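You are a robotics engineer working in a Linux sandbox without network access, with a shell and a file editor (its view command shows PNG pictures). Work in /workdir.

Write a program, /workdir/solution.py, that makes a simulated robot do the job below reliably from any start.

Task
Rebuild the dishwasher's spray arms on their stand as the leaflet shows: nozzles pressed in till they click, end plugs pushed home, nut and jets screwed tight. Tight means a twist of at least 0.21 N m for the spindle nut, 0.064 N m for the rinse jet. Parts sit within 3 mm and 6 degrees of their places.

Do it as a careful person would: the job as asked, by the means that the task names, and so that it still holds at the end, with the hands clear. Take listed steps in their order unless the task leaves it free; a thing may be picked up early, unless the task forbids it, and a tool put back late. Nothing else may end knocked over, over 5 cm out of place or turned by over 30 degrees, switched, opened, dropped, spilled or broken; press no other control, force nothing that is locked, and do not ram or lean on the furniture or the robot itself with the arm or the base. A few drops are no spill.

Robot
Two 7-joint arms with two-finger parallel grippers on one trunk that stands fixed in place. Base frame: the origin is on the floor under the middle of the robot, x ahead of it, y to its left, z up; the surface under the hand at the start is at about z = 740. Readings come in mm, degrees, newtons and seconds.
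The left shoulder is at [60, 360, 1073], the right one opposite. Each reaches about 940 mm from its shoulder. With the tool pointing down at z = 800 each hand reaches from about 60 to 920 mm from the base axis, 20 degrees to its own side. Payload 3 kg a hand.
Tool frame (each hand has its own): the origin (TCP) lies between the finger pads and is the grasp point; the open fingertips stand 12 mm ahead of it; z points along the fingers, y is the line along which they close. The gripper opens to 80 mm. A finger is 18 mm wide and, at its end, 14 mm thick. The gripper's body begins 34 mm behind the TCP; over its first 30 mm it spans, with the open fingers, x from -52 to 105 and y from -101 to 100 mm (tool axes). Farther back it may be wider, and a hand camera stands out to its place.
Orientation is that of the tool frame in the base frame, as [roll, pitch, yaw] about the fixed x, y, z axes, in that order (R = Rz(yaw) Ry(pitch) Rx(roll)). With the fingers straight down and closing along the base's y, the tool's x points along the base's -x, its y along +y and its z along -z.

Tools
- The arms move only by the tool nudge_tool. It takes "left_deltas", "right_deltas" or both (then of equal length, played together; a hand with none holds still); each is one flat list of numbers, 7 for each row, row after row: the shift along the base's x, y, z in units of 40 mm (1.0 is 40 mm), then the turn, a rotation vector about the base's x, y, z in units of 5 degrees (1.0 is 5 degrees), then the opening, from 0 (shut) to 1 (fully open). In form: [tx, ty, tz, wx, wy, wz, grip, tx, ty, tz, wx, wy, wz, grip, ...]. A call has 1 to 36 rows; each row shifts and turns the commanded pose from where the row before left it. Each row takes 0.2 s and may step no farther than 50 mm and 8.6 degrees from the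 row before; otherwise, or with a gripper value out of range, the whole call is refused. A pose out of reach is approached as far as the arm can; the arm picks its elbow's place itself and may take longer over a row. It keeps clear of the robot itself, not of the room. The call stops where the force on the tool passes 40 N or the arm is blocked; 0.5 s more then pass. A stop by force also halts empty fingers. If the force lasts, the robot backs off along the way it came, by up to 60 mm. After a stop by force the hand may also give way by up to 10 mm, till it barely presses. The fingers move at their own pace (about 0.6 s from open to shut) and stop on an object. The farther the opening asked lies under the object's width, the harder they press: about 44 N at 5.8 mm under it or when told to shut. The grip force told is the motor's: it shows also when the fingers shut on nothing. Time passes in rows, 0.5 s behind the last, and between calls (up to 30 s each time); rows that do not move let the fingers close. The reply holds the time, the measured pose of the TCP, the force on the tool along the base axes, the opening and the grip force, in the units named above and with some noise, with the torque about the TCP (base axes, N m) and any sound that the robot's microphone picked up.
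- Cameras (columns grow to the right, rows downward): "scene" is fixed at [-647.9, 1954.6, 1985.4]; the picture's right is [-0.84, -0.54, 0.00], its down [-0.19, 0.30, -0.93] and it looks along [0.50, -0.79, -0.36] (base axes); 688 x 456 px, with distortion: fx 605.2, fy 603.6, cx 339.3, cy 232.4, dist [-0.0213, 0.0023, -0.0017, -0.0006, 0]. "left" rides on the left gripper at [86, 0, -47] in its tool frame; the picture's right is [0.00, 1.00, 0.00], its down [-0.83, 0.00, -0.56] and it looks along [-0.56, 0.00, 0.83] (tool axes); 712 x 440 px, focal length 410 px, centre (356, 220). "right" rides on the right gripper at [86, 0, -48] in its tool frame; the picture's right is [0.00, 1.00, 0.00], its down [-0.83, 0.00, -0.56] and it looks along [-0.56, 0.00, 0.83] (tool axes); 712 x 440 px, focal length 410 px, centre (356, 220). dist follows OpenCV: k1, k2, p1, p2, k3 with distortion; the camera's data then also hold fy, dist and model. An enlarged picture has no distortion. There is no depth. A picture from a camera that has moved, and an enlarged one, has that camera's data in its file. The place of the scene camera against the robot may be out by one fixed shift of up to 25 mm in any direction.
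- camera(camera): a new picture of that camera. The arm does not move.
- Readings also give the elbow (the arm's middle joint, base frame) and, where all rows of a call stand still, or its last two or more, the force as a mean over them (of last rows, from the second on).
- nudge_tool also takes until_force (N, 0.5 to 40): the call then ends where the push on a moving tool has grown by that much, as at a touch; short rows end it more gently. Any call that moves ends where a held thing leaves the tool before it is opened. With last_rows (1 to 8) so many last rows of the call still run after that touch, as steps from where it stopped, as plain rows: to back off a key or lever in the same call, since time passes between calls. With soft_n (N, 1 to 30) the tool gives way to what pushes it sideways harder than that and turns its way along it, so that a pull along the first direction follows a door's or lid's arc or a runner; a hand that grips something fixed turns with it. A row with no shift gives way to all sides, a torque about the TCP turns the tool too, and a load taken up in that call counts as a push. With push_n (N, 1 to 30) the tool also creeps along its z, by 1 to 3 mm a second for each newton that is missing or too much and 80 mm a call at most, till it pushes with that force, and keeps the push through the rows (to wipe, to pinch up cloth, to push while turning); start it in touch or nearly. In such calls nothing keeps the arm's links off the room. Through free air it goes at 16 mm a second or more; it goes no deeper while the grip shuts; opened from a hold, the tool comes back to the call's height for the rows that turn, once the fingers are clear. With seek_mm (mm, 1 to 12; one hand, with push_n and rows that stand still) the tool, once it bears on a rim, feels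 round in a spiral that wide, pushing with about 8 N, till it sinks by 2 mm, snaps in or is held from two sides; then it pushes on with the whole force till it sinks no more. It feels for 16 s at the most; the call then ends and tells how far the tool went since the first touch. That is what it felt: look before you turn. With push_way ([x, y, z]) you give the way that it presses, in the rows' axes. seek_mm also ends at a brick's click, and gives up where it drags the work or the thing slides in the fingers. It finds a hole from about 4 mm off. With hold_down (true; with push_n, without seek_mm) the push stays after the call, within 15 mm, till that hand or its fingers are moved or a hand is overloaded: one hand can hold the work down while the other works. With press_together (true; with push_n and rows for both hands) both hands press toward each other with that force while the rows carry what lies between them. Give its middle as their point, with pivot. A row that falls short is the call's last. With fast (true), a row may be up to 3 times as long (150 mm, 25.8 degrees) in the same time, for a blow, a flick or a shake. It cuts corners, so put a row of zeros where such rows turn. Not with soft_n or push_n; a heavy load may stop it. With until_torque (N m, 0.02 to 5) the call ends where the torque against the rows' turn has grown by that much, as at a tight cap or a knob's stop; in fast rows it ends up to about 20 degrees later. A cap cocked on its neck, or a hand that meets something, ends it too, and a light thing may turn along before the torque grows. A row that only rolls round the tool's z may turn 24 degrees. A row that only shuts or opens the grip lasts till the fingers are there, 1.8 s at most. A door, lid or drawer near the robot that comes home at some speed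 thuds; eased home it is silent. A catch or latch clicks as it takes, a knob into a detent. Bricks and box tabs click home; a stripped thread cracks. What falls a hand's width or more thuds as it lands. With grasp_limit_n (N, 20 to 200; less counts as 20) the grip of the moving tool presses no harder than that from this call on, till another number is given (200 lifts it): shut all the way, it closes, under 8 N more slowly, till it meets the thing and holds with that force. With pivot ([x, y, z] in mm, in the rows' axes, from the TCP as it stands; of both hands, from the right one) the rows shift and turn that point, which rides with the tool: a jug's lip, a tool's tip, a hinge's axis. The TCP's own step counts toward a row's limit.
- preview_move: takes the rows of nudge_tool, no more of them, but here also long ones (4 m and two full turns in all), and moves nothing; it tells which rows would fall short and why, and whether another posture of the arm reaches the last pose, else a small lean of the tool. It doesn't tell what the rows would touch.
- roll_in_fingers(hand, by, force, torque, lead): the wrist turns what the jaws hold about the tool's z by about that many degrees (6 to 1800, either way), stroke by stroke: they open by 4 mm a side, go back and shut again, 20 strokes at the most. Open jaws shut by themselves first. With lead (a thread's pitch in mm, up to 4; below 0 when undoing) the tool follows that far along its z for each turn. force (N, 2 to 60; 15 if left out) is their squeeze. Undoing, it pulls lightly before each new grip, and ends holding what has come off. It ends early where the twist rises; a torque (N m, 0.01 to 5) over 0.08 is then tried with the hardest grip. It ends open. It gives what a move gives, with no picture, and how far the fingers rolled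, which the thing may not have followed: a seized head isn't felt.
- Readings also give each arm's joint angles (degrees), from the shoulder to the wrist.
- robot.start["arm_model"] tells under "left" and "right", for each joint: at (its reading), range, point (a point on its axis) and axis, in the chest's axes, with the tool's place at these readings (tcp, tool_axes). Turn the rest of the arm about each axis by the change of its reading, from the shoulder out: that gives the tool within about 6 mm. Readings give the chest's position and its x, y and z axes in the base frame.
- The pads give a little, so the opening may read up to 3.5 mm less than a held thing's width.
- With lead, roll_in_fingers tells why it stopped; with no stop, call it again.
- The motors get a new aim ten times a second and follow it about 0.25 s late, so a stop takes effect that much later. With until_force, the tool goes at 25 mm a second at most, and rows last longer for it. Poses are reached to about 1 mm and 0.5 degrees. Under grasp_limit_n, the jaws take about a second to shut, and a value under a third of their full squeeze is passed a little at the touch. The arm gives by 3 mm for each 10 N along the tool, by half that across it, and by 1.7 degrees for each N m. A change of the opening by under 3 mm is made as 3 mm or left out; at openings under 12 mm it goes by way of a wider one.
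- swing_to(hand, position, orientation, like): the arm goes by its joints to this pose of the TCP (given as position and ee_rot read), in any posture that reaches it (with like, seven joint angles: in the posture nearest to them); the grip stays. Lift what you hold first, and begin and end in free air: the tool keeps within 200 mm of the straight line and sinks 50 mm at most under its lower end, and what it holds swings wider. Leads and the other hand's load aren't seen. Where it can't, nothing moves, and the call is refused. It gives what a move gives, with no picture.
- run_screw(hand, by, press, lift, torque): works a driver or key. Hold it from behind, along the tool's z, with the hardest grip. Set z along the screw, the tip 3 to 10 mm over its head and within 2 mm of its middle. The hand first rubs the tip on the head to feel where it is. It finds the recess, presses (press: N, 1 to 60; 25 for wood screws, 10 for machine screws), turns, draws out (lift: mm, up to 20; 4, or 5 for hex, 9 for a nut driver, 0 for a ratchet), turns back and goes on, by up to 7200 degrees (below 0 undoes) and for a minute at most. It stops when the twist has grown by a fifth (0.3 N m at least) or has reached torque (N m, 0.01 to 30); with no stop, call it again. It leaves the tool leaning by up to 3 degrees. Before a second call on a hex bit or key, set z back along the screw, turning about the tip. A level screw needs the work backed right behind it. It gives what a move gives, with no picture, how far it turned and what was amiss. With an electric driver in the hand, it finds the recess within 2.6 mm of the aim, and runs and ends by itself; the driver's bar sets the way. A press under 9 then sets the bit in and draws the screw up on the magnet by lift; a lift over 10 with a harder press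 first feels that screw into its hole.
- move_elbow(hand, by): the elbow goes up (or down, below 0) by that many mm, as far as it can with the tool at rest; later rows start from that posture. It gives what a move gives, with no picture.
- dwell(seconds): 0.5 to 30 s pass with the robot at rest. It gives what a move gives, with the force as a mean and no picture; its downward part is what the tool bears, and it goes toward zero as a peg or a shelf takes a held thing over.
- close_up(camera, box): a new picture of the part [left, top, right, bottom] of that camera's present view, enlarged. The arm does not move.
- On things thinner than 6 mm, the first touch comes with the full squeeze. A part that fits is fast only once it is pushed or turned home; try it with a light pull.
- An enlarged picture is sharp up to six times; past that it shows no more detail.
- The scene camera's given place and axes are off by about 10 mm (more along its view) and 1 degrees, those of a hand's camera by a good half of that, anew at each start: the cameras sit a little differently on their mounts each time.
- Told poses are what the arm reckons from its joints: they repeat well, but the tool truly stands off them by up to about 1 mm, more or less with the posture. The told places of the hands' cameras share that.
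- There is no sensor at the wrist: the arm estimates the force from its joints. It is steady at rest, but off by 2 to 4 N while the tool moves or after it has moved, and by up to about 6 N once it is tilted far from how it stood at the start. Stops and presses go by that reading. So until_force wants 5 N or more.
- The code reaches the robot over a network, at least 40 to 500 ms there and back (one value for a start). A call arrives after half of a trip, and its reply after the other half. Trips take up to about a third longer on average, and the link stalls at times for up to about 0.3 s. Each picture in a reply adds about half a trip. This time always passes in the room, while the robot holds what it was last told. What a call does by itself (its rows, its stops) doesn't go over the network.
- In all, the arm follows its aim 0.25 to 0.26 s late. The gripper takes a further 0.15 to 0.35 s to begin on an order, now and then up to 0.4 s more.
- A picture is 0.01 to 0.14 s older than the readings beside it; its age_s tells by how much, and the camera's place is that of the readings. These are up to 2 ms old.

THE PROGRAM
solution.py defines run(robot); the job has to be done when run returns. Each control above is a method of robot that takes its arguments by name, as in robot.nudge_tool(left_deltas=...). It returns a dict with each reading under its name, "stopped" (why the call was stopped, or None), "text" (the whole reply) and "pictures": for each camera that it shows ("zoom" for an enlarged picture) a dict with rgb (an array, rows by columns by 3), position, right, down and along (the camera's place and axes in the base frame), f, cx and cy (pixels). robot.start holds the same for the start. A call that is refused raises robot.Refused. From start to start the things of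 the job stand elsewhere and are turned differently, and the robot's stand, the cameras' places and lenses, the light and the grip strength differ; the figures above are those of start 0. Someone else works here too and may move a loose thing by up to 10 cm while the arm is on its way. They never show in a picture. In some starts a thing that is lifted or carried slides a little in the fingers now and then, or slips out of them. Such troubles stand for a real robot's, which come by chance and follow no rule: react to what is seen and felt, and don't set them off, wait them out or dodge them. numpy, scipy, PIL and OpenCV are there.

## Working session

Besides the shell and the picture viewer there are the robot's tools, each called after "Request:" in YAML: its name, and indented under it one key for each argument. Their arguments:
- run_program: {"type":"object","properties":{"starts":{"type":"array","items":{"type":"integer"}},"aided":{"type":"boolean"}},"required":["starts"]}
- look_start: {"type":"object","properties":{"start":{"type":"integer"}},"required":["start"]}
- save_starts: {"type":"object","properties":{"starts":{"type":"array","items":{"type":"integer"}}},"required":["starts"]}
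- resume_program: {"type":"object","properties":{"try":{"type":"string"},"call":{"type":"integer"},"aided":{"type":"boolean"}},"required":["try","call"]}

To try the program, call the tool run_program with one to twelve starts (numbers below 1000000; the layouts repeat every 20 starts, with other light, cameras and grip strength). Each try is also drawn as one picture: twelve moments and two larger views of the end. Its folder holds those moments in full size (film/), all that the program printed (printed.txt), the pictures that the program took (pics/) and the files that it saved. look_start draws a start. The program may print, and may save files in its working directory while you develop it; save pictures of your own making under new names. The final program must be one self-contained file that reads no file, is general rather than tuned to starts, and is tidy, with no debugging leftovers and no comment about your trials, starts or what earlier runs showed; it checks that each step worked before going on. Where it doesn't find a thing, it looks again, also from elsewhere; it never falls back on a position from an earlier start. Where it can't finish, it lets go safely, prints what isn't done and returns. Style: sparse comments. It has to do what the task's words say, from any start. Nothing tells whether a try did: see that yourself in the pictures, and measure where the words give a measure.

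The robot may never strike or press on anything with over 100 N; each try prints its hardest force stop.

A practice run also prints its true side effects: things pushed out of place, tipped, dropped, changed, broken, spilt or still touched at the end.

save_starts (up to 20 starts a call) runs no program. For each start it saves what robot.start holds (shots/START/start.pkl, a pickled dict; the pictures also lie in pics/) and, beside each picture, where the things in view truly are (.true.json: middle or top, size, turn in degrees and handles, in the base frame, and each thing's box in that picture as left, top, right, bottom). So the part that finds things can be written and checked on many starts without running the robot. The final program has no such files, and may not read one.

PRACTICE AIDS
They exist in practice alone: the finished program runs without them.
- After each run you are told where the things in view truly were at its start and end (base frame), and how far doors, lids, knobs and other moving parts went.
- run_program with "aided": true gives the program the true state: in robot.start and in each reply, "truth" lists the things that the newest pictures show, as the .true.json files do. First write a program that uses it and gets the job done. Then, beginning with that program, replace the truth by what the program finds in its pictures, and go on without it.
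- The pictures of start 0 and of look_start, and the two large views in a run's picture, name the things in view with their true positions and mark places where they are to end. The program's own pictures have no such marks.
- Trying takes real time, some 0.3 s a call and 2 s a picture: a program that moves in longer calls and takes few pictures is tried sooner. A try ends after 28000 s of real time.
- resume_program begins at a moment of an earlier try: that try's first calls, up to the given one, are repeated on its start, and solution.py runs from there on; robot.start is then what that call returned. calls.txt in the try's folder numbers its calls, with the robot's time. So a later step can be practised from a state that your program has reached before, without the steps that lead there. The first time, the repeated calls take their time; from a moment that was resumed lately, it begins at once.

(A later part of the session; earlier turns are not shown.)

```bash
cd /workdir && cat src/e_site.py src/f_plan.py
```

```text
# ---------------------------------------------------------------- what stands where

BENCH = (vec(180, -760), vec(1140, 760))
FLOORS = (TABLE + BOARD_TOP, TABLE, TABLE + PLATE_TOP)


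class Thing:
    def __init__(self, kind, pose):
        self.kind, self.shape, self.name, self.pose = kind, kind.shape, kind.name, pose
        self.host = None
        self.held = False

    @property
    def middle(self):
        return self.pose(self.shape.middle)


class Terrain:
    """A height map in millimetre cells. What clears it can also be lowered and lifted straight."""

    def __init__(self, bodies):
        self.size = (BENCH[1] - BENCH[0]).astype(int)
        self.maps = {0: np.full(self.size, TABLE, np.float32)}
        for shape, pose in bodies:
            cloud = pose(shape.cloud)
            (i0, j0), (i1, j1) = self.cells(cloud.min(0) - 2), self.cells(cloud.max(0) + 2)
            xy = np.mgrid[i0:i1 + 1, j0:j1 + 1].reshape(2, -1).T + BENCH[0]
            patch = self.maps[0][i0:i1 + 1, j0:j1 + 1]
            patch[:] = np.maximum(patch, shape.heights(pose, xy).reshape(patch.shape))

    def cells(self, points):
        return np.clip((points[..., :2] - BENCH[0] + 0.5).astype(int), 0, self.size - 1)

    def height(self, points, margin=0):
        if margin not in self.maps:
            disc = cv2.getStructuringElement(cv2.MORPH_ELLIPSE if margin < 12 else cv2.MORPH_RECT, (2 * margin + 1,) * 2)
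            self.maps[margin] = cv2.dilate(self.maps[0], disc)
        cells = self.cells(points)
        return self.maps[margin][cells[..., 0], cells[..., 1]]

    def headroom(self, points, margin):
        """For each set of points, the least height over whatever stands within the margin."""
        return (points[..., 2] - self.height(points, margin)).min(-1)

    def level_with(self, points, floor):
        return np.abs(self.height(points, 2) - floor) < 1.5


class Site:
    def __init__(self):
        self.things = []

    def bodies(self, but=None):
        return [(t.shape, t.pose) for t in self.things if t is not but and t.pose and not t.held]

    def terrain(self, but=None):
        return Terrain(self.bodies(but))

    def put(self, thing, pose):
        """Notes a thing's new pose; what is fitted to it goes along."""
        for other in self.things:
            if other.host is thing:
                self.put(other, pose @ thing.pose.inv() @ other.pose)
        thing.pose = pose

    def settle(self, views, kind, pose, blockers, spread=4.0):
        """Sharpens a guess of a resting thing. Gives its pose and how well the pictures bear it out."""
        shape, level = kind.shape, abs(pose.R[2, 2]) > 0.99
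        views = [v for v in views if v.shows(pose(shape.cloud[::5]), blockers).mean() > 0.15]
        if not views:
            return pose, 0.0
        spun = not level or kind.order < 24
        grain = max(spread / 3, 1.0)
        pose = home_in(views, shape, pose, (spread, spread, 0), grain, spun * np.degrees(spread / shape.radius), blockers)
        pose, merit = fit(views, shape, pose, (2, 2, 0.2, 0, 0, 5 * spun), 1.5, blockers)
        return pose, merit * min(1.0, tint(views, kind, pose, blockers) / 0.5)

    def find(self, views, kind, count=1, usual=True, region=BENCH):
        """Looks for more things of a kind than are known. Gives up to count poses, the surest first."""
        blockers, terrain, found = self.bodies(), self.terrain(), []
        tall = [(shape, pose) for shape, pose in blockers if shape is not BOARD]
        ways = list(itertools.product(kind.rests, FLOORS))
        if not kind.grips:
            ways = [(kind.rests[0], TABLE)]
        elif usual:
            ways = [(kind.rests[0], FLOORS[0])] + [(kind.rests[1], TABLE)] * (kind.shape is NOZZLE)
        for rest, floor in ways:
            if kind.stem and rest is kind.rests[0] and floor != FLOORS[0]:
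                continue
            for guess in guesses(views, kind, rest, floor, region, count + 3, tall, terrain.level_with):
                found.append(self.settle(views, kind, guess, blockers, 4 if kind.grips else 12))
        poses = []
        for pose, merit in sorted(found, key=lambda f: -f[1]):
            middle = pose(kind.shape.middle)
            if merit > 0.36 and all(norm((p(kind.shape.middle) - middle)[:2]) > kind.shape.radius for p in poses):
                pose.merit = merit
                poses.append(pose)
        return poses[:count]
# ---------------------------------------------------------------- choosing grasps

PAD = 3.25
PITCH_STEP, YAW_STEP, STEEPEST = 7.5, 15, 52.5


class Grasps:
    """Tool poses in a part's frame, with their widths and a cost for how poorly they hold."""

    def __init__(self, kind):
        p, R, width, cost = [], [], [], []
        for grip in kind.grips:
            u, v = (a.ravel() for a in np.meshgrid(*[np.linspace(-h, h, 13 if h else 1) for h in grip.half]))
            for tilt, flip in itertools.product(np.arange(0, 360, PITCH_STEP), (0, 180)):
                axes = ry(tilt) @ rz(flip)
                for side, back in itertools.product((0, -2.5, 2.5, -5, 5), np.arange(0, 10.6, 1.5)):
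                    patch = (np.c_[u, 0 * u, v] @ axes)[:, ::2] + (side, back)
                    patch = patch[(np.abs(patch).max(1) < 8.2) & (np.abs(patch).sum(1) < 14)]
                    extent = norm(np.ptp(patch, axis=0)) if len(patch) else 0
                    if extent >= min(5.0, 1.6 * max(grip.half)):
                        tool = grip.frame @ Pose(axes @ vec(-side, 0, -back - PAD), axes)
                        p.append(tool.p), R.append(tool.R), width.append(grip.width)
                        cost.append(0.2 * max(0, 13 - extent) + 0.05 * norm(patch.mean(0)) + 0.03 * abs(side)
                                    + 0.02 * norm(grip.frame.p - kind.shape.middle))
        self.p, self.R, self.width, self.cost = map(np.array, (p, R, width, cost))


class Plan:
    """Which arm takes a thing how, and where the thing goes with that grasp."""

    def __init__(self, cost, arm, grasp, width, start, gap, goal):
        self.cost, self.arm, self.grasp, self.width = cost, arm, grasp, width
        self.start, self.gap, self.goal = start, gap, goal
        self.final = True


def yaw_and_pitch(R):
    yaw = np.arctan2(-R[..., 0, 1], R[..., 1, 1])
    return np.degrees(yaw), np.degrees(np.arctan2(-R[..., 0, 2] * np.cos(yaw) - R[..., 1, 2] * np.sin(yaw), -R[..., 2, 2]))


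def placed(points, p, R):
    return np.einsum('nij,kj->nki', R.astype(np.float32), points.astype(np.float32), optimize=True) + p[:, None].astype(np.float32)


class Planner:
    def __init__(self, arms, site):
        self.arms, self.site, self.tables, self.sets = arms, site, {}, {}

    def grasps(self, kind):
        if kind not in self.sets:
            self.sets[kind] = Grasps(kind)
        return self.sets[kind]

    def reach(self, arm, point, R):
        """The cost table for the arm's stances at a point, and where the tool axes R fall in it."""
        key = arm.side, *np.round(point / 12)
        pitches = np.arange(-STEEPEST, STEEPEST + 1, PITCH_STEP)
        if key not in self.tables:
            stances = [stance(y, p) for y in range(0, 360, YAW_STEP) for p in pitches]
            room = arm.solve([Pose(point - 8 * S[:, 2] + 6 * EZ, S) for S in stances])[1].reshape(-1, len(pitches))
            self.tables[key] = np.where(room < 4, np.inf, 0.08 * np.maximum(0, 22 - room) + 0.002 * np.maximum(0, 60 - room))
        yaw, pitch = yaw_and_pitch(R)
        return self.tables[key], (np.round(yaw / YAW_STEP).astype(int) % (360 // YAW_STEP),
                                  np.clip(np.round((pitch + STEEPEST) / PITCH_STEP).astype(int), 0, len(pitches) - 1))

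    def rule_out(self, arm, point, R):
        table, (i, j) = self.reach(arm, point, R)
        table[i, j] = np.inf
        table[np.arange(i - 1, i + 2) % len(table), max(0, j - 1):j + 2] += 1.5

    @staticmethod
    def crowding(terrain, p, R, width, gaps):
        """A cost for how near the hand comes to things, infinite where it would touch."""
        cost = np.zeros(len(p))
        tests = [(None, gap, 1, 1.0, np.inf) for gap in gaps] + [(HAND[::9], 0, 3, 2.0, np.inf), (HAND, 0, 3, 2.0, np.inf)]
        tests += [(None, gaps[-1], 2, 2.0, 0.5), (HAND, 0, 6, 5.0, 1.0), (HAND[::2], 0, 11, 9.0, 0.5)]
        for points, gap, margin, above, penalty in tests:
            for w in np.unique(width):
                cloud, todo = finger_points(w + 2 * gap) if points is None else points, (width == w) & (cost < np.inf)
                for k in np.array_split(np.flatnonzero(todo), 1 + todo.sum() * len(cloud) // 1000000):
                    cost[k[terrain.headroom(placed(cloud, p[k], R[k]), margin) < above]] += penalty
        return cost

    def options(self, kind, poses, terrain, gaps, allowed=True, staying=False):
        """For each arm and grasp, the least cost of holding a thing in all the poses, and in which of its turns."""
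        g = self.grasps(kind)
        turns = np.array(kind.turns)
        yaw_R = np.einsum('sij,gjk->sgik', poses[0].R @ turns, g.R, optimize=True)
        upright = (np.abs(yaw_R[..., 2, 1]) < 0.125) & (yaw_R[..., 2, 2] < -np.cos(np.radians(STEEPEST + 1)))
        s, k = np.nonzero(upright & allowed)
        R, point = yaw_R[s, k], poses[0](kind.shape.middle)
        reach = {}
        for arm in self.arms:
            table, at = self.reach(arm, point, R)
            away = np.abs(wrap(yaw_and_pitch(R)[0] - yaw_and_pitch(arm.pose.R)[0]))
            reach[arm] = table[at] + (0.004 if staying else 0.001) * away + 0.001 * max(0, -arm.sign * point[1])
        cost = np.where(np.min(list(reach.values()), 0) < np.inf, (yaw_and_pitch(R)[1] / 35) ** 2, np.inf)
        for pose in poses:
            ok = cost < np.inf
            p = pose(np.einsum('nij,nj->ni', turns[s[ok]], g.p[k[ok]]))
            cost[ok] += self.crowding(terrain, p, R[ok], g.width[k[ok]], gaps)
        best = {}
        for arm in self.arms:
            table = np.full(upright.shape, np.inf)
            table[s, k] = cost + reach[arm]
            best[arm] = table.min(0), table.argmin(0)
        return best

    def pair(self, thing, picks, places, goal):
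        g, plans = self.grasps(thing.kind), []
        for arm in self.arms:
            cost = g.cost + picks[arm][0] + places[arm][0]
            k = cost.argmin()
            start, end = (Pose(R=thing.kind.turns[o[arm][1][k]]) for o in (picks, places))
            plans.append(Plan(cost[k], arm, Pose(g.p[k], g.R[k]), g.width[k], thing.pose @ start, 3.0, goal @ end))
        return min(plans, key=lambda plan: plan.cost)

    def spots(self, terrain, thing, count):
        """Free level places within reach, the roomiest first."""
        xy = np.moveaxis(np.mgrid[330:780:5, -520:520:5], 0, -1)
        things = np.array([t.middle[:2] for t in self.site.things if t.pose and t.shape in (BOARD, STAND)])
        apart = np.linalg.norm(xy[:, :, None] - things, axis=-1).min(-1)
        height, score = terrain.height(xy, 3), np.zeros(xy.shape[:2])
        for floor in FLOORS[:2]:
            level = cv2.distanceTransform(terrain.level_with(xy, floor).astype(np.uint8), cv2.DIST_L2, 3) * 5
            free = cv2.distanceTransform((height < floor + 1.5).astype(np.uint8), cv2.DIST_L2, 3) * 5
            score += (level > thing.shape.radius + 12) * (200 + np.minimum(free, 110) + np.minimum(level, 45))
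        score -= 0.1 * np.linalg.norm(xy - thing.middle[:2], axis=-1) + 0.1 * np.abs(xy[..., 1]) + 999 * (apart > 210)
        found = []
        while len(found) < count and score.max() > 0:
            i, j = np.unravel_index(score.argmax(), score.shape)
            found.append(vec(*xy[i, j], height[i, j]))
            cv2.circle(score, (int(j), int(i)), 22, 0, -1)
        return found

    def plan(self, thing, seats):
        """The best way to bring a thing to one of the seats, or else to lay it down so that there is one."""
        kind, full, clear = thing.kind, self.site.terrain(), self.site.terrain(but=thing)
        picks = self.options(kind, [thing.pose], full, [3], staying=True)
        takes = np.min([cost for cost, _ in picks.values()], 0) < np.inf
        plans = []
        for seat in seats:
            plans.append(self.pair(thing, picks, self.options(kind, seat.stations(), clear, [0, 3], takes), seat.pose))
            plans[-1].seat = seat
        best = min(plans, key=lambda plan: plan.cost)
        if best.cost > 12:
            best = min(best, self.relay(thing, seats, picks, takes, clear), key=lambda plan: plan.cost)
        if best.cost == np.inf:
            raise Trouble(f'found no way to take the {thing.name}')
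        tool = best.start @ best.grasp
        if full.headroom(tool(finger_points(best.width + 14)), 2) > 1:
            best.gap = 7.0
        return best

    def relay(self, thing, seats, picks, takes, clear):
        kind, plans = thing.kind, []
        ends = [self.options(kind, seat.stations(), clear, [0, 3]) for seat in seats[:2]]
        ends = {arm: (np.min([e[arm][0] for e in ends], 0), ends[0][arm][1]) for arm in self.arms}
        fits = np.min([cost for cost, _ in ends.values()], 0) < np.inf
        for spot, (laid, rest) in itertools.product(self.spots(clear, thing, 4), kind.lays):
            period = 360 / kind.order if abs(rest.R[2, 2]) > 0.99 else 360
            for yaw in np.arange(0, period, 30):
                there = Pose(spot, rz(yaw))
                first = self.pair(thing, picks, self.options(kind, [there @ laid], clear, [3], takes), there @ laid)
                if first.cost < np.inf:
                    then = self.pair(thing, self.options(kind, [there @ rest], clear, [3], fits), ends, Pose())
                    first.cost += 2 + min(then.cost, 30)
                    first.final, first.lands = False, there @ rest
                    plans.append(first)
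        return min(plans, key=lambda plan: plan.cost, default=Plan(np.inf, *[None] * 6))


class Seat:
    """Where a part belongs on its host, and how far before that it meets its hole or shaft."""

    def __init__(self, kinds, host, at, lead, R=None):
        self.kind, self.host, self.at, self.lead = KINDS[kinds], host, Pose(at, R), lead

    @property
    def pose(self):
        return self.host.pose @ self.at

    @property
    def way(self):
        return self.pose.R[:, 2] if self.kind.shape is PLUG else -EZ

    def stations(self):
        return [self.pose] + [self.pose.shifted(-self.way * (self.lead + 6))] * (self.kind.shape is PLUG)
```

```bash
cd /workdir && cat src/g_job.py; cat dev/hooks.py dev/m1.py dev/build.sh dev/lg dev/vw.py
```

```text
# ---------------------------------------------------------------- moving about and looking

SURVEY = ((510, 380, 31), (660, 350, 18), (620, 100, 8), (510, 110, 29))
STOCK = dict(blue=4, red=2, plug=2, ring=1, jet=2, wash=1, rinse=1, coupling=1, bush=1, nut=1)


def around(point, size):
    return point + grid((size,) * 3, size)


class Crew:
    """The two arms and what they know of the bench."""

    def __init__(self, robot):
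        self.robot, self.site = robot, Site()
        self.arms = [Arm(robot, 'right'), Arm(robot, 'left')]
        self.planner = Planner(self.arms, self.site)
        self.stand = Thing(KINDS['stand'], None)
        self.site.things.append(self.stand)

    def route(self, arm, start, goal, load=None):
        """Up, across and down, clear of everything known."""
        terrain, points = self.site.terrain(but=load and load[0]), np.r_[HAND[::3], finger_points(arm.opening)]
        if load:
            points = np.r_[points, load[1](load[0].shape.cloud)]
        top = float(max(p.p[2] + 14 - terrain.headroom(p(points), 15) for p in [start] + arm.glide(start, goal)))
        over, above = (Pose((*p.p[:2], max(top, p.p[2])), p.R) for p in (start, goal))
        up, down = straight(start, over, 35) + [over], [above] + straight(above, goal, 30)
        return (up if top > start.p[2] else []) + arm.glide(over, above) + (down if top > goal.p[2] else [])

    def park(self, arm):
        goal = Pose((400, arm.sign * 480, 1050), stance(0))
        if norm(arm.pose.p - goal.p) > 10:
            arm.fly(self.route(arm, arm.aim, Pose((*arm.aim.p[:2], max(arm.aim.p[2], 960)), arm.aim.R)), settle=0)
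            arm.fly(self.route(arm, arm.aim, goal), settle=0)

    def travel(self, arm, goal):
        self.park(self.arms[arm is self.arms[0]])
        arm.fly(self.route(arm, arm.aim, goal, arm.load))

    def gaze(self, arm, point, yaw, pitch, distance):
        """Takes a picture with the point in its middle."""
        R = stance(yaw, pitch)
        self.travel(arm, Pose(point - R @ (MOUNT.p + distance * MOUNT.R[:, 2]), R))
        return arm.look()

    def scan(self, arm):
        views = []
        arm.opening = 80.0
        for x, y, pitch in SURVEY:
            self.travel(arm, Pose((x, arm.sign * y, 1060), stance(0, pitch)))
            views.append(arm.look())
        arm.cast = np.median([v.cast for v in views], 0)
        for view in views:
            view.cast = arm.cast
        return views

    def spot_stand(self, view):
        """The stand's pose as a camera sees it whose mount isn't known yet."""
        for guess in [self.stand.pose] * bool(self.stand.pose) + [None]:
            guess = guess or (guesses([view], self.stand.kind, Pose(), TABLE, BENCH, 1) or [Pose()])[0]
            pose = home_in([view], STAND, guess, (24, 24, 24), 4, 3)
            pose, merit = fit([view], STAND, pose, (3, 3, 3, 1, 1, 1), 1.5)
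            if merit > 0.5:
                return pose

    def calibrate(self, arm, views):
        best = np.inf
        for _ in range(4):
            seen = next(filter(None, map(self.spot_stand, views[::-1])), None)
            if not seen:
                views = self.scan(arm)
                continue
            self.stand.pose = Pose((*seen.p[:2], TABLE), rz(seen.yaw))
            middle, views, poses = seen.p * (1, 1, 0) + EZ * (TABLE + 25), [], []
            for yaw, pitch, distance in ((0, -15, 270), (-65, 0, 250), (65, 0, 250), (0, 15, 290)):
                views.append(self.gaze(arm, middle, arm.bearing(middle) + yaw, pitch, distance))
                poses.append(self.spot_stand(views[-1]))
            if all(poses):
                mount, pose, scatter = find_mount(views, poses)
                log('mount', arm.side, MOUNT.gap(mount), ps(pose), scatter)
                if scatter < best:
                    best, arm.mount, self.stand.pose = scatter, mount, pose
                if scatter < 1.25:
                    break
        if best > 2:
            raise Trouble('could not see the stand well enough to trust the cameras')

    def survey(self):
        views = []
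        for arm in self.arms:
            arm.move(Pose((*arm.aim.p[:2], 1060), arm.aim.R))
        for arm in self.arms:
            own = self.scan(arm)
            self.calibrate(arm, own)
            for view in own:
                view.camera = view.tool @ arm.mount
            views += own
        self.park(self.arms[1])
        for name, count in dict(leaflet=1, board=2, **STOCK).items():
            region = (BENCH[0] + vec(self.stand.pose.p[0], 0) * (name == 'leaflet'), BENCH[1])
            poses = self.site.find(views, KINDS[name], count, region=region)
            log('found', name, [(p.p.round(), round(p.merit, 2)) for p in poses])
            self.site.things += [Thing(KINDS[name], p) for p in poses + [None] * (count - len(poses))]

    def sight(self, thing, view, spread=4.0):
        """Checks a resting thing against a picture and notes its pose. Gives whether it is there."""
        pose, merit = self.site.settle([view], thing.kind, thing.pose, self.site.bodies(but=thing), spread)
        log('sight', view.n, thing.name, thing.pose.gap(pose), round(merit, 2))
        if merit > 0.42:
            self.site.put(thing, pose)
        return merit > 0.42

    def sight_near(self, view, point, but=None):
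        for thing in self.site.things:
            if thing.pose and thing is not but and not (thing.held or thing.host):
                if np.linalg.norm(thing.pose(thing.shape.cloud) - point, axis=1).min() < 70:
                    self.sight(thing, view)


# ---------------------------------------------------------------- the job

class Job(Crew):
    def hover(self, tool, height):
        """A pose over a tool pose from which the camera sees its place well."""
        yaw, pitch = yaw_and_pitch(tool.R)
        camera = tool.R @ MOUNT.p
        height = max(height, 0.55 * norm(camera[:2]) - camera[2])
        return tool.shifted(EZ * height + rz(yaw) @ EX * 30 * max(0, np.sin(np.radians(pitch))))

    def feasible(self, plan, thing):
        arm, pick, place = plan.arm, plan.start @ plan.grasp, plan.goal @ plan.grasp
        there = self.route(arm, arm.aim, self.hover(pick, 45)) + [pick]
        on = self.route(arm, pick, self.hover(place, 60), (thing, plan.grasp.inv())) + [place]
        for path, tool, pose in ((there, pick, plan.start), (there + on, place, plan.goal)):
            step = 1 + len(path) // 30
            if not arm.can([p for k, p in enumerate(path) if k % step == 0 or p in (pick, place)]):
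                self.planner.rule_out(arm, pose(thing.shape.middle), tool.R)
                return False
        return True

    def plan(self, thing, seats):
        for _ in range(12):
            plan = self.planner.plan(thing, seats)
            log('plan', thing.name, plan.arm.side, round(plan.cost, 1), 'final' if plan.final else 'RELAY', thing.pose.p, np.round(yaw_and_pitch((plan.start @ plan.grasp).R)), plan.goal.p, np.round(yaw_and_pitch((plan.goal @ plan.grasp).R)), plan.grasp.p, plan.width, plan.gap)
            self.park(self.arms[plan.arm is self.arms[0]])
            if self.feasible(plan, thing):
                return plan
        raise Trouble(f'the {thing.name} is out of reach')

    def approach(self, thing, seats):
        """Brings a hand over the thing, and looks till the plan suits what is there."""
        plan = self.plan(thing, seats)
        for _ in range(5):
            arm = plan.arm
            arm.opening = plan.width + 30
            self.travel(arm, self.hover(plan.start @ plan.grasp, 45))
            before, wide = thing.pose, arm.look()
            self.sight_near(wide, thing.middle, but=thing)
            if not self.sight(thing, wide, 6):
                thing.pose = None
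                raise Trouble(f'the {thing.name} is not where it was')
            if thing.shape.radius < 50:
                self.sight(thing, arm.look(around(thing.middle, thing.shape.radius)), 2)
            plan.start = thing.pose @ before.inv() @ plan.start
            tool = plan.start @ plan.grasp
            if self.planner.crowding(self.site.terrain(), tool.p[None], tool.R[None], np.array([plan.width]), [plan.gap])[0] < np.inf:
                return plan
            plan = self.plan(thing, seats)
        raise Trouble(f'found no free grasp on the {thing.name}')

    def take(self, thing, plan):
        arm, tool = plan.arm, plan.start @ plan.grasp
        arm.opening = plan.width + 2 * plan.gap
        arm.move(tool.shifted(EZ * 24), within=0.6)
        if arm.reach_for(tool, 9, 4):
            raise Trouble(f'the fingers met something at the {thing.name}')
        arm.move(tool, within=0.5)
        arm.set_jaws(0)
        log('grip', thing.name, arm.width, plan.width, tool.gap(arm.pose))
        if abs(arm.width + 1.2 - plan.width) > 2.6:
            thing.pose = None
            raise Trouble(f'the fingers did not close on the {thing.name}')
        held = arm.pose.inv() @ plan.start
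        nominal = plan.grasp.inv()
        arm.load, thing.held = (thing, Pose((held.p[0], nominal.p[1], held.p[2]), nominal.R)), True
        self.check_load(arm)
        arm.fly(straight(arm.aim, arm.aim.shifted(EZ * 12), 4), settle=0)

    def check_load(self, arm):
        thing, held = arm.load
        if arm.width < 8:
            raise Trouble(f'the {thing.name} slipped out')
        pose = arm.pose @ held
        view = arm.look(around(pose(thing.shape.middle), thing.shape.radius))
        seen, merit = fit([view], thing.shape, view.tool @ held, (1.5, 0.5, 1.5, 0.3, 3, 0.3), 1.5, self.site.bodies(), view.tool.R)
        log('load', view.n, thing.name, held.gap(view.tool.inv() @ seen), round(merit, 2), arm.width)
        DRAW.append((view.n, thing.name, seen.p, seen.R))

    def let_go(self, arm, pose, width):
        thing = arm.load[0]
        arm.set_jaws(width + 6)
        thing.pose, thing.held, arm.load = pose, False, None
        arm.fly(straight(arm.aim, arm.aim.shifted(EZ * 25), 10), settle=0)

    def lay(self, thing, plan):
        arm = plan.arm
        tool = plan.goal @ arm.load[1].inv()
        self.travel(arm, self.hover(tool, 30))
        self.check_load(arm)
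        arm.move(tool.shifted(EZ * 5))
        arm.reach_for(tool.shifted(EZ * -3), 5, 1)
        log('laid', tool.gap(arm.pose), arm.force)
        arm.move(arm.pose.shifted(EZ * 0.5))
        self.let_go(arm, plan.lands, plan.width)

    def aim_at(self, arm, seat):
        """Measures the seat from where the hand is."""
        wide = arm.look()
        wide.blockers.append((arm.load[0].shape, arm.pose @ arm.load[1]))
        host = seat.host if abs(seat.at.p[0]) > 1 else self.stand
        if not self.sight(seat.host, wide, 5):
            raise Trouble('the stand is not where it was')
        mouth = seat.pose.p - seat.way * (seat.lead if host is self.stand else 0)
        close = arm.look(around(mouth, 14))
        close.blockers = wide.blockers
        pose, merit = fit([close], host.shape, host.pose, (1, 1, 0.1, 0, 0, 0), 1.2, self.site.bodies(but=host))
        log('mouth', close.n, host.name, host.pose.gap(pose), round(merit, 2))
        DRAW.append((close.n, host.name, pose.p, pose.R))
        if merit > 0.4:
            self.site.put(host, pose)

    def insert(self, thing, plan):
        arm, seat = plan.arm, plan.seat
        turned = seat.pose.inv() @ plan.goal

        def tool(before):
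            return (seat.pose @ turned @ arm.load[1].inv()).shifted(-seat.way * before)

        self.travel(arm, self.hover(tool(seat.lead + 6), 22 if seat.way[2] else 35))
        self.check_load(arm)
        self.aim_at(arm, seat)
        arm.move(tool(seat.lead + 3).shifted(EZ * 12))
        arm.move(tool(seat.lead + 3), step=6, within=0.35)
        log('over', tool(seat.lead + 3).gap(arm.pose), arm.force)
        arm.look(around(seat.pose.p - seat.way * seat.lead * (seat.lead > 10), 18))
        stopped = arm.reach_for(tool(max(seat.lead - 5, -2)), 7, 1.2)
        log('in', stopped, tool(0).gap(arm.pose), arm.force)
        if not stopped and seat.lead > 5:
            stopped = arm.reach_for(tool(-3), 8, 2.5)
            log('down', stopped, tool(0).gap(arm.pose), arm.force)
        EXPERIMENT(self, arm, thing, seat, tool)
        self.let_go(arm, seat.pose, plan.width)
        thing.host = seat.host

    def fit_one(self, seats):
        loose = [t for t in self.site.things if t.kind is seats[0].kind and not t.host and t.pose]
        thing = max(loose, key=lambda t: abs(t.pose.R[2, 2]))
        plan = self.approach(thing, seats)
        self.take(thing, plan)
        if plan.final:
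            self.insert(thing, plan)
            seats.remove(plan.seat)
        else:
            self.lay(thing, plan)

    def steps(self):
        stand = self.stand
        wash, rinse = (next(t for t in self.site.things if t.shape is s) for s in (WASH_ARM, RINSE_ARM))
        return [[Seat('bush', stand, (0, 0, 30), 77)], [Seat('wash', stand, (0, 0, 34), 73)],
                *[[Seat(colour, wash, (x, 0, 18), 7) for x in xs] for colour, xs in WASH_HOLES.items()],
                [Seat('plug', wash, (k * 159, 0, 9), 16, ry(-90 * k)) for k in (-1, 1)],
                [Seat('coupling', wash, (0, 0, 18), 55)], [Seat('rinse', wash, (0, 0, 38), 35, rz(90))],
                [Seat('ring', stand, (0, 0, 88), 19)], [Seat('nut', stand, (0, 0, 96), 11)],
                [Seat('jet', rinse, (x, 0, 12), 6) for x in RINSE_HOLES]]
# ---- dev hooks
import pickle, time, os, traceback
np.set_printoptions(suppress=True, linewidth=220, precision=2)
LOG = open('log.txt', 'w') if not os.environ.get('OFFLINE') else None
STATE = dict(n=0, t=0, views=0, truth=None)
def log(*a):
    print(f"[{STATE['n']} {STATE['t']:.0f}s]", *a, file=LOG, flush=True)
def ps(P):
    return f"{np.round(P.p,1)} z{np.round(P.R[:,2],3)} yaw {P.yaw:.1f}"
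class Spy:
    def __init__(s, r): s.r = r; s.start = r.start; s.Refused = r.Refused
    def __getattr__(s, name):
        def call(**k):
            STATE['n'] += 1
            r = getattr(s.r, name)(**k)
            STATE['t'] = r.get('time', STATE['t']); STATE['truth'] = r.get('truth', STATE['truth'])
            if name not in ('camera', 'close_up'):
                hs = [h for h in ('left', 'right') if h + '_deltas' in k or k.get('hand') == h]
                extra = [l for l in r['text'].split('\n') if not l.startswith(('left_', 'right_', 'chest', 'time', 'left joints', 'right joints'))]
                log('  .', name, {a: (len(b) // 7 if a.endswith('deltas') else b) for a, b in k.items()},
                    *[f"{r[h+'_position']} {r[h+'_ee_rot']} F{r[h+'_wrist_force']} T{r[h+'_wrist_torque']} w{r[h+'_width']} g{r[h+'_grasp_force']} q{[round(x) for x in r[h+'_joint angles']]}" for h in hs if h + '_position' in r], *extra)
            return r
        return call
_look = Arm.look
def look(self, points=None):
    v = _look(self, points)
    v.n = STATE['n']; v.side = self.side; v.width = self.width
    if LOG: pickle.dump(dict(side=self.side, jpg=cv2.imencode('.jpg', v.rgb, [cv2.IMWRITE_JPEG_QUALITY, 97])[1], f=v.f, cx=v.centre[0] + .5, cy=v.centre[1] + .5, tool=(v.tool.p, v.tool.R), mount=(self.mount.p, self.mount.R), width=self.width, truth=STATE['truth']), open(f'v{v.n:04d}.pkl', 'wb'))
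    return v
Arm.look = look
DRAW = []
def dump(job, name):
    ix = {id(t): k for k, t in enumerate(job.site.things)}
    P = lambda p: p and (p.p, p.R)
    pickle.dump(dict(n=STATE['n'], things=[(t.name, P(t.pose), ix.get(id(t.host)), t.held) for t in job.site.things],
                     arms=[(P(a.mount), a.cast, P(a.aim), a.opening) for a in job.arms]), open(f's{STATE["n"]:04d}_{name}.pkl', 'wb'))
    pickle.dump(DRAW, open('draw.pkl', 'wb'))
def restore(job, d):
    K = {k.name: k for k in KINDS.values()}
    job.site.things[:] = [Thing(K[n], p and Pose(*p)) for n, p, _, _ in d['things']]
    for t, (_, _, h, _) in zip(job.site.things, d['things']): t.host = None if h is None else job.site.things[h]
    job.stand = job.site.things[0]; STATE['n'] = d['n']
    for a, (m, c, aim, o) in zip(job.arms, d['arms']): a.mount, a.cast, a.aim, a.opening = Pose(*m), c, Pose(*aim), o
def truth(*names):
    log('TRUTH', [(t['name'], t['centre'], t['yaw'], t['tilt']) for t in STATE['truth'] or [] if any(n in t['name'] for n in names)])
def EXPERIMENT(job, arm, thing, seat, tool):
    def push(n, rows=8, **k):
        arm.play([arm.aim]*rows, push_n=n, push_way=[float(x) for x in seat.way], **k); arm.aim = arm.pose
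        log('pushed', n, tool(0).gap(arm.pose), arm.force)
    left = tool(0).gap(arm.pose)[:3] @ -seat.way
    if left > seat.lead - 2.5:
        push(10, 4, seek_mm=3)
        if seat.lead > 12:
            stopped = arm.reach_for(tool(-3), 8, 2.5); log('down2', stopped, tool(0).gap(arm.pose), arm.force)
    if thing.shape in (NOZZLE, PLUG):
        push(12); push(20); push(30)
    elif thing.shape in (NUT, JET):
        for k in range(4):
            r = arm.note(job.robot.roll_in_fingers(hand=arm.side, by=720, force=15, torque=0.3 if thing.shape is NUT else 0.1, lead=1.5 if thing.shape is NUT else 1.0))
            arm.aim = arm.pose; log('rolled', tool(0).gap(arm.pose), r['stopped'])
            if 'twist' in r['text']: break
    arm.look(); truth(thing.name.split()[-1], 'stand')
def run(robot):
    job = Job(Spy(robot))
    try:
        job.survey(); dump(job, 'survey')
        for seats in job.steps():
            for k in range(14):
                if not seats: break
                job.fit_one(seats); dump(job, 'step')
                if thing_limit(job): return
    except Exception:
        log(traceback.format_exc()); dump(job, 'end')
def thing_limit(job): return sum(t.host is not None for t in job.site.things) >= 5
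#!/bin/bash
# build.sh main.py : src + hooks + main
cd /workdir; (for f in src/*.py; do cat $f; echo; echo; done; cat dev/hooks.py; cat $1) > solution.py; python3 -m py_compile solution.py
#!/bin/bash
# lg run [from-call] : log without plain moves
awk -v from=${2:-0} '{n=substr($1,2)+0} /^\[/{on=(n>=from)} on' /workdir/runs/$1/log.txt | grep -v "  \. nudge_tool {'[a-z]*_deltas': [0-9]*} .*[0-9]\]\( head pan.*\)\?$" | grep -v "preview_move.*reach.*every\|^    [~^ ]*$" | sed 's/ head pan, tilt: \[[^]]*\]//; s/np.float64//g; s/array//g' | cut -c1-${W:-260}
exec(open('/workdir/dev/lib.py').read())
run=sys.argv[1]; cols=int(sys.argv[2]); sc=float(sys.argv[3]); ns=nums(run)
sel=[]
for a in sys.argv[4:]:
    if '-' in a: lo,hi=map(int,a.split('-')); sel+=[n for n in ns if lo<=n<=hi]
    else: sel.append(int(a))
try: D=pickle.load(open(f'/workdir/runs/{run}/draw.pkl','rb'))
except Exception: D=[]
K={k.name:k for k in KINDS.values()}; ims=[]
for n in sel:
    v=loadv(run,n); im=draw(v,[(K[d[1]].shape,Pose(d[2],d[3])) for d in D if d[0]==n and not os.environ.get('RAW')])[::-1,::-1].copy()
    cv2.putText(im,str(n),(8,425),0,1.1,(255,255,0),2); ims.append(im)
mont(ims,cols,sc=sc,flip=False)
```

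View /workdir/start0/pics/000_scene.png

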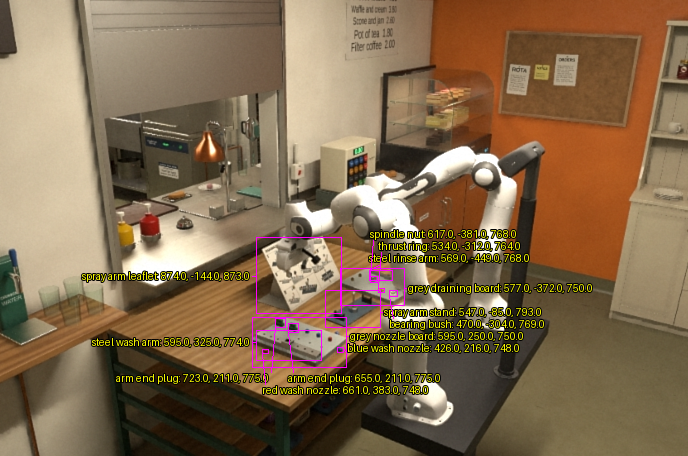

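```bash
cd /workdir && cat dev/lib.py && ls runs runs/009_start14 | head -80 && dev/lg 009_start14 | tail -60; python3 -c "
import json;d=json.load(open('shots/0/pics/000_left.true.json'));print(json.dumps(d)[:2500])"
```

```text
import glob,pickle,json,sys,os,time
import numpy as np, cv2
from PIL import Image
np.set_printoptions(suppress=True,linewidth=220,precision=2)
for f in sorted(glob.glob('/workdir/src/*.py')): exec(compile(open(f).read(),f,'exec'))
def draw(view,items,sc=1,blockers=()):
    im=cv2.resize(view.rgb,None,fx=sc,fy=sc,interpolation=cv2.INTER_CUBIC).copy()
    for shape,pose in items:
        P,T=view.outline(shape,pose,blockers,spacing=4)
        for u in view.project(pose(P)):
            cv2.circle(im,tuple(int(round(x*16)) for x in (u+.5)*sc-.5),12,(0,255,255) if 1 else 0,-1,cv2.LINE_AA,4)
    return im
def mont(ims,cols,name='/tmp/m.png',sc=1,flip=True):
    ims=[cv2.resize(i[::-1,::-1] if flip else i,None,fx=sc,fy=sc,interpolation=cv2.INTER_AREA) for i in ims]
    h=max(i.shape[0] for i in ims);w=max(i.shape[1] for i in ims)
    W=np.zeros((h*-(-len(ims)//cols),w*cols,3),np.uint8)
    for k,i in enumerate(ims): W[k//cols*h:k//cols*h+i.shape[0],k%cols*w:k%cols*w+i.shape[1]]=i
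    Image.fromarray(W).save(name)
from scipy.spatial import cKDTree
def told(pic):
    C=np.array([pic['right'],pic['down'],pic['along']]).T
    return Pose(pic['position'],Rotation.from_matrix(C).as_matrix())@MOUNT.inv()
def tune(make,params,free,obs,reaches=(1.5,1,.6,.4,.3),slack=(5,5,5,2,2,2),blockers=()):
    """obs: list of [views, pose]; refits poses and params in turn-free joint ICP"""
    params=dict(params)
    for reach in reaches:
        S=make(**params); J=[];R=[];W=[]
        n=len(free); N=n+6*len(obs)
        Ss=[make(**{**params,k:params[k]+.05}) for k in free]
        for i,(views,pose) in enumerate(obs):
            for v in views:
                m=Match(v,S,pose,max(1.3,reach*v.scale(pose.p)),blockers)
                if len(m.points)==0: continue
                j=np.zeros((len(m.points),N)); r=m.misses(pose)
                for a,e in enumerate(np.eye(6)): j[:,n+6*i+a]=(m.misses(pose.nudged(.01*e))-r)/.01
                uv=v.project(pose(m.points))
                for a,s2 in enumerate(Ss):
                    P,T=v.outline(s2,pose,blockers); u2,n2=v.normals(pose(P),T@pose.R.T)
                    d,k=cKDTree(np.c_[P]).query(m.points)
                    j[:,a]=np.where(d<.15,np.sum((u2[k]-uv)*m.normal,1)/.05,0)
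                J.append(j);R.append(r);W.append((m.weight/m.reach/(1+(r/m.reach)**2))**2)
        J=np.vstack(J);R=np.concatenate(R);W=np.concatenate(W)
        pr=np.r_[np.ones(n)/4,np.tile(1/np.maximum(np.array(slack,float),1e-3)**2,len(obs))]
        H=J.T@(J*W[:,None])+np.diag(pr); x=-np.linalg.solve(H,J.T@(W*R))
        for a,k in enumerate(free): params[k]+=x[a]
        for i,o in enumerate(obs): o[1]=o[1].nudged(x[n+6*i:n+6*i+6])
    sd=np.sqrt(np.diag(np.linalg.inv(H)))
    print({k:(round(float(params[k]),2),round(float(sd[a]),2)) for a,k in enumerate(free)})
    return params
def loadv(run,n,mount=None):
    d=pickle.load(open(f'/workdir/runs/{run}/v{n:04d}.pkl','rb')); d['rgb']=cv2.imdecode(d['jpg'],1); tool=Pose(*d['tool'])
    v=View(d,tool,mount or Pose(*d['mount']),[(finger_shape(d['width']),tool)]); v.side=d['side']; v.width=d['width']; v.truth=d['truth']; v.n=n
    return v
def nums(run): return sorted(int(f[-8:-4]) for f in glob.glob(f'/workdir/runs/{run}/v*.pkl'))
runs:
002_start0
003_start0
004_start0
005_start0
005_start1
005_start2
005_start3
005_start4
005_start6
006_start0
006_start10
006_start13
006_start14
006_start16
006_start2
006_start3
006_start5
006_start7
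006_start8
007_start0
007_start14
007_start3
007_start7
008_start14
009_start14

runs/009_start14:
calls.txt
draw.pkl
film
film.png
log.txt
pics
printed.txt
s0040_survey.pkl
s0068_step.pkl
s0088_end.pkl
solution.py
v0006.pkl
v0008.pkl
v0010.pkl
v0012.pkl
v0014.pkl
v0016.pkl
v0018.pkl
v0020.pkl
v0024.pkl
v0026.pkl
v0028.pkl
v0030.pkl
v0032.pkl
v0034.pkl
v0036.pkl
v0038.pkl
v0044.pkl
v0045.pkl
v0054.pkl
v0057.pkl
v0058.pkl
v0059.pkl
v0063.pkl
v0066.pkl
v0074.pkl
v0084.pkl
v0087.pkl
v0088.pkl
[20 32s] mount right [-3.27  0.76  2.93  0.   -0.12 -0.01] [638.   28.1 740. ] z[-0. -0.  1.] yaw 102.4 0.5003251080677747
[38 64s] mount left [ -0.93   0.02 -11.16   0.29   0.28  -0.26] [638.7  27.6 740.1] z[0. 0. 1.] yaw 102.5 0.6979358462424549
[40 69s] found leaflet [(([980., -25., 740.]), 0.84)]
[40 69s] found board [(([ 649., -302.,  740.]), 0.77), (([644., 326., 740.]), 0.77)]
[40 69s] found blue [(([535., 341., 760.]), 0.8), (([585., 276., 760.]), 0.79), (([590., 336., 760.]), 0.79), (([640., 271., 760.]), 0.79)]
[40 69s] found red [(([645., 331., 760.]), 0.8), (([542., 215., 748.]), 0.69)]
[40 69s] found plug [(([768., 276., 760.]), 0.83), (([701., 282., 760.]), 0.81)]
[40 69s] found ring [(([ 587., -260.,  760.]), 0.8)]
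[40 69s] found jet [(([ 753., -221.,  760.]), 0.59), (([ 766., -278.,  760.]), 0.56)]
[40 69s] found wash [(([651., 401., 760.]), 0.74)]
[40 69s] found rinse [(([ 667., -378.,  760.]), 0.7)]
[40 69s] found coupling [(([ 544., -339.,  760.]), 0.79)]
[40 69s] found bush [(([ 523., -275.,  760.]), 0.69)]
[40 69s] found nut [(([ 688., -297.,  760.]), 0.72)]
[40 69s] plan bearing bush right 4.6 final [ 523.45 -275.36  760.  ] [-0. 38.] [638.69  27.67 770.12] [-33.  38.] [ 4.56  0.   20.25] 19.2 7.0
[41 69s]   . preview_move {'right_deltas': 10} every row is in reach
[42 69s]   . preview_move {'right_deltas': 26} every row is in reach
[44 103s] sight 44 board [-0.87 -0.21  0.    0.    0.   -0.02] 0.88
[44 103s] sight 44 thrust ring [0. 0. 0. 0. 0. 0.] 0.0
[44 103s] sight 44 square coupling [-0.44 -0.39  0.    0.    0.    0.63] 0.69
[44 103s] sight 44 bearing bush [-0.23 -0.44 -0.02  0.    0.    0.  ] 0.63
[45 103s] sight 45 bearing bush [-0.02 -0.09  0.01  0.    0.    0.  ] 0.72
[50 111s]   . nudge_tool {'right_deltas': 6, 'until_force': 9} [527.5, -275.7, 780.5] [-179.8, -37.3, 179.8] F[0.3, 0.0, 1.1] T[0.07, -0.06, 0.13] w32.8 g0.0 q[14, 37, -6, 111, 9, 70, 2]
[53 115s] grip bearing bush 17.6 19.2 [-0.06  0.1   0.35  0.24  0.4  -0.08]
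[54 115s] load 54 bearing bush [ 0.3  -0.15 -0.3   0.09 -0.56  0.07] 0.76 17.6
[57 120s] load 57 bearing bush [ 0.28 -0.13 -0.28  0.08 -0.49  0.06] 0.77 17.6
[58 120s] sight 58 stand [-0.73  0.56  0.01  0.    0.   -0.02] 0.78
[59 120s] mouth 59 stand [ 0.02 -0.33  0.01  0.    0.    0.  ] 0.51
[62 126s] over [-0.06  0.23  0.02 -0.15 -0.03 -0.03] [-0.9 -2.3  0.7]
[64 128s]   . nudge_tool {'right_deltas': 7, 'until_force': 7} [641.1, 25.7, 863.6] [-179.8, -37.3, 147.3] F[-1.0, -2.1, 0.8] T[0.31, -0.23, -0.32] w17.6 g44.2 q[25, 54, 1, 66, 31, 82, 48]
[64 128s] in False [-0.56  0.13 72.82 -0.21 -0.11 -0.03] [-1.  -2.1  0.8]
[65 135s]   . nudge_tool {'right_deltas': 31, 'until_force': 8} [642.1, 25.9, 790.9] [-179.9, -37.5, 147.4] F[-1.5, -0.3, 4.4] T[0.23, -0.27, -0.05] w17.2 g44.2 q[25, 62, 1, 63, 31, 78, 45]
[65 135s] down False [ 0.44  0.33  0.12 -0.03  0.01  0.01] [-1.5 -0.3  4.4]
[66 135s] TRUTH [('spray arm stand', [638.0, 28.0, 793.0], -78.0, 0), ('bearing bush', [638.0, 28.0, 779.0], -109.0, 0)]
[68 138s] plan wash arm left 0.9 final [650.82 400.86 759.94] [-5. -0.] [637.98  27.9  774.15] [-78.  -0.] [35.5   0.   15.25] 36 7.0
[71 145s]   . preview_move {'left_deltas': 11} every row is in reach
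[72 145s]   . preview_move {'left_deltas': 29} every row is in reach
[74 149s] sight 74 board [-0.43  0.75 -0.01  0.    0.    0.05] 0.87
[74 149s] sight 74 red nozzle [-0.1   1.12 -0.02  0.    0.    0.  ] 0.62
[74 149s] sight 74 wash arm [-0.1   0.78 -0.05  0.    0.    0.06] 0.7
[79 156s]   . nudge_tool {'left_deltas': 6, 'until_force': 9} [686.1, 398.6, 775.7] [-180.0, 0.2, 175.0] F[-0.2, 1.2, 1.2] T[-0.16, 0.07, -0.02] w50.0 g0.0 q[4, 40, -8, 108, 9, 32, -15]
[83 162s] grip wash arm 36.0 36 [ 0.41 -0.35  0.06 -0.12 -0.19 -0.01]
[84 162s] load 84 wash arm [-0.74 -0.38  0.94 -0.03 -0.14  0.08] 0.76 36.0
[87 168s] load 87 wash arm [-0.58 -0.39  0.77 -0.03 -0.1   0.06] 0.73 36.0
[88 168s] sight 88 stand [0. 0. 0. 0. 0. 0.] 0.0
[88 168s] Traceback (most recent call last):
  File "solution.py", line 1460, in run
    job.fit_one(seats); dump(job, 'step')
  File "solution.py", line 1375, in fit_one
    self.insert(thing, plan)
  File "solution.py", line 1355, in insert
    self.aim_at(arm, seat)
  File "solution.py", line 1336, in aim_at
    raise Trouble('the stand is not where it was')
<run_path>.Trouble: the stand is not where it was

{"time_s": 0.0, "things": [{"name": "spray arm stand", "centre": [547.0, -85.0, 793.0], "size": [260.0, 110.0, 107.0], "yaw": -95.0, "tilt": 0, "foot_top_z": [740.0, 847.0], "box": [0, 0, 138, 33]}, {"name": "bearing bush", "centre": [470.0, -304.0, 769.0], "size": [32.0, 32.0, 18.0], "yaw": -97.0, "tilt": 0, "foot_top_z": [760.0, 778.0]}, {"name": "steel wash arm", "centre": [595.0, 325.0, 774.0], "size": [290.0, 36.0, 28.0], "yaw": 0.0, "tilt": 0, "foot_top_z": [760.0, 788.0], "box": [473, 0, 582, 203]}, {"name": "steel rinse arm", "centre": [569.0, -449.0, 768.0], "size": [32.0, 220.0, 16.0], "yaw": -97.0, "tilt": 0, "foot_top_z": [760.0, 776.0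]}, {"name": "thrust ring", "centre": [534.0, -312.0, 764.0], "size": [28.0, 28.0, 8.0], "yaw": -97.0, "tilt": 0, "foot_top_z": [760.0, 768.0]}, {"name": "arm end plug", "centre": [655.0, 211.0, 775.0], "size": [30.0, 36.0, 18.0], "yaw": -94.0, "tilt": 90, "foot_top_z": [760.0, 790.0], "box": [355, 72, 380, 128]}, {"name": "arm end plug", "centre": [723.0, 211.0, 775.0], "size": [30.0, 36.0, 18.0], "yaw": -94.0, "tilt": 90, "foot_top_z": [760.0, 790.0], "box": [355, 156, 377, 207]}, {"name": "spindle nut", "centre": [617.0, -381.0, 768.0], "size": [32.0, 32.0, 16.0], "yaw": -97.0, "tilt": 0, "foot_top_z": [760.0, 776.0]}, {"name": "blue wash nozzle", "centre": [426.0, 216.0, 748.0], "size": [17.0, 17.0, 21.0], "yaw": 171.0, "tilt": 90, "foot_top_z": [740.0, 757.0]}, {"name": "blue wash nozzle", "centre": [595.0, 195.0, 763.0], "size": [17.0, 17.0, 21.0], "yaw": -90.0, "tilt": 0, "foot_top_z": [753.0, 774.0], "box": [332, 0, 358, 25]}, {"name": "red wash nozzle", "centre": [661.0, 383.0, 748.0], "size": [17.0, 17.0, 21.0], "yaw": 127.0, "tilt": 90, "foot_top_z": [736.0, 760.0], "box": [566, 84, 593, 112]}, {"name": "rinse jet", "centre": [703.0, -331.0, 765.0], "size": [15.0, 17.0, 22.0], "yaw": -97.0, "tilt": 0, "foot_top_z": [754.0, 776.0]}, {"name": "rinse jet", "centre": [696.0, -391.0, 765.0], "size": [15.0, 17.0, 22.0], "yaw": -97.0, "tilt": 0, "foot_top_z": [754.0, 776.0]}, {"name": "grey nozzle board", "centre": [595.0, 250.0, 750.0], "size": [220.0, 310.0, 20.0], "yaw": -90.0, "tilt": 0, "foot_top_z": [740.0, 760.0], "box": [264, 0, 587, 202]}, {"name": "grey draining board", "centre": [577.0, -372.0, 750.0], "size": [220.0, 310.0, 20.0], "yaw": -97.0, "tilt": 0, "foot_top_z": [740.0, 760.0]}, {"name": "spray arm leaflet", "centre": [874.0, -144.0, 873.0], "size":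 [420.0, 193.0, 265.0], "yaw": -89.0, "tilt
```

```bash
cd /workdir && RAW=1 python3 dev/vw.py 009_start14 3 0.7 10 12 16 18 28 30 58 87 88
```

```text
(no output)
```

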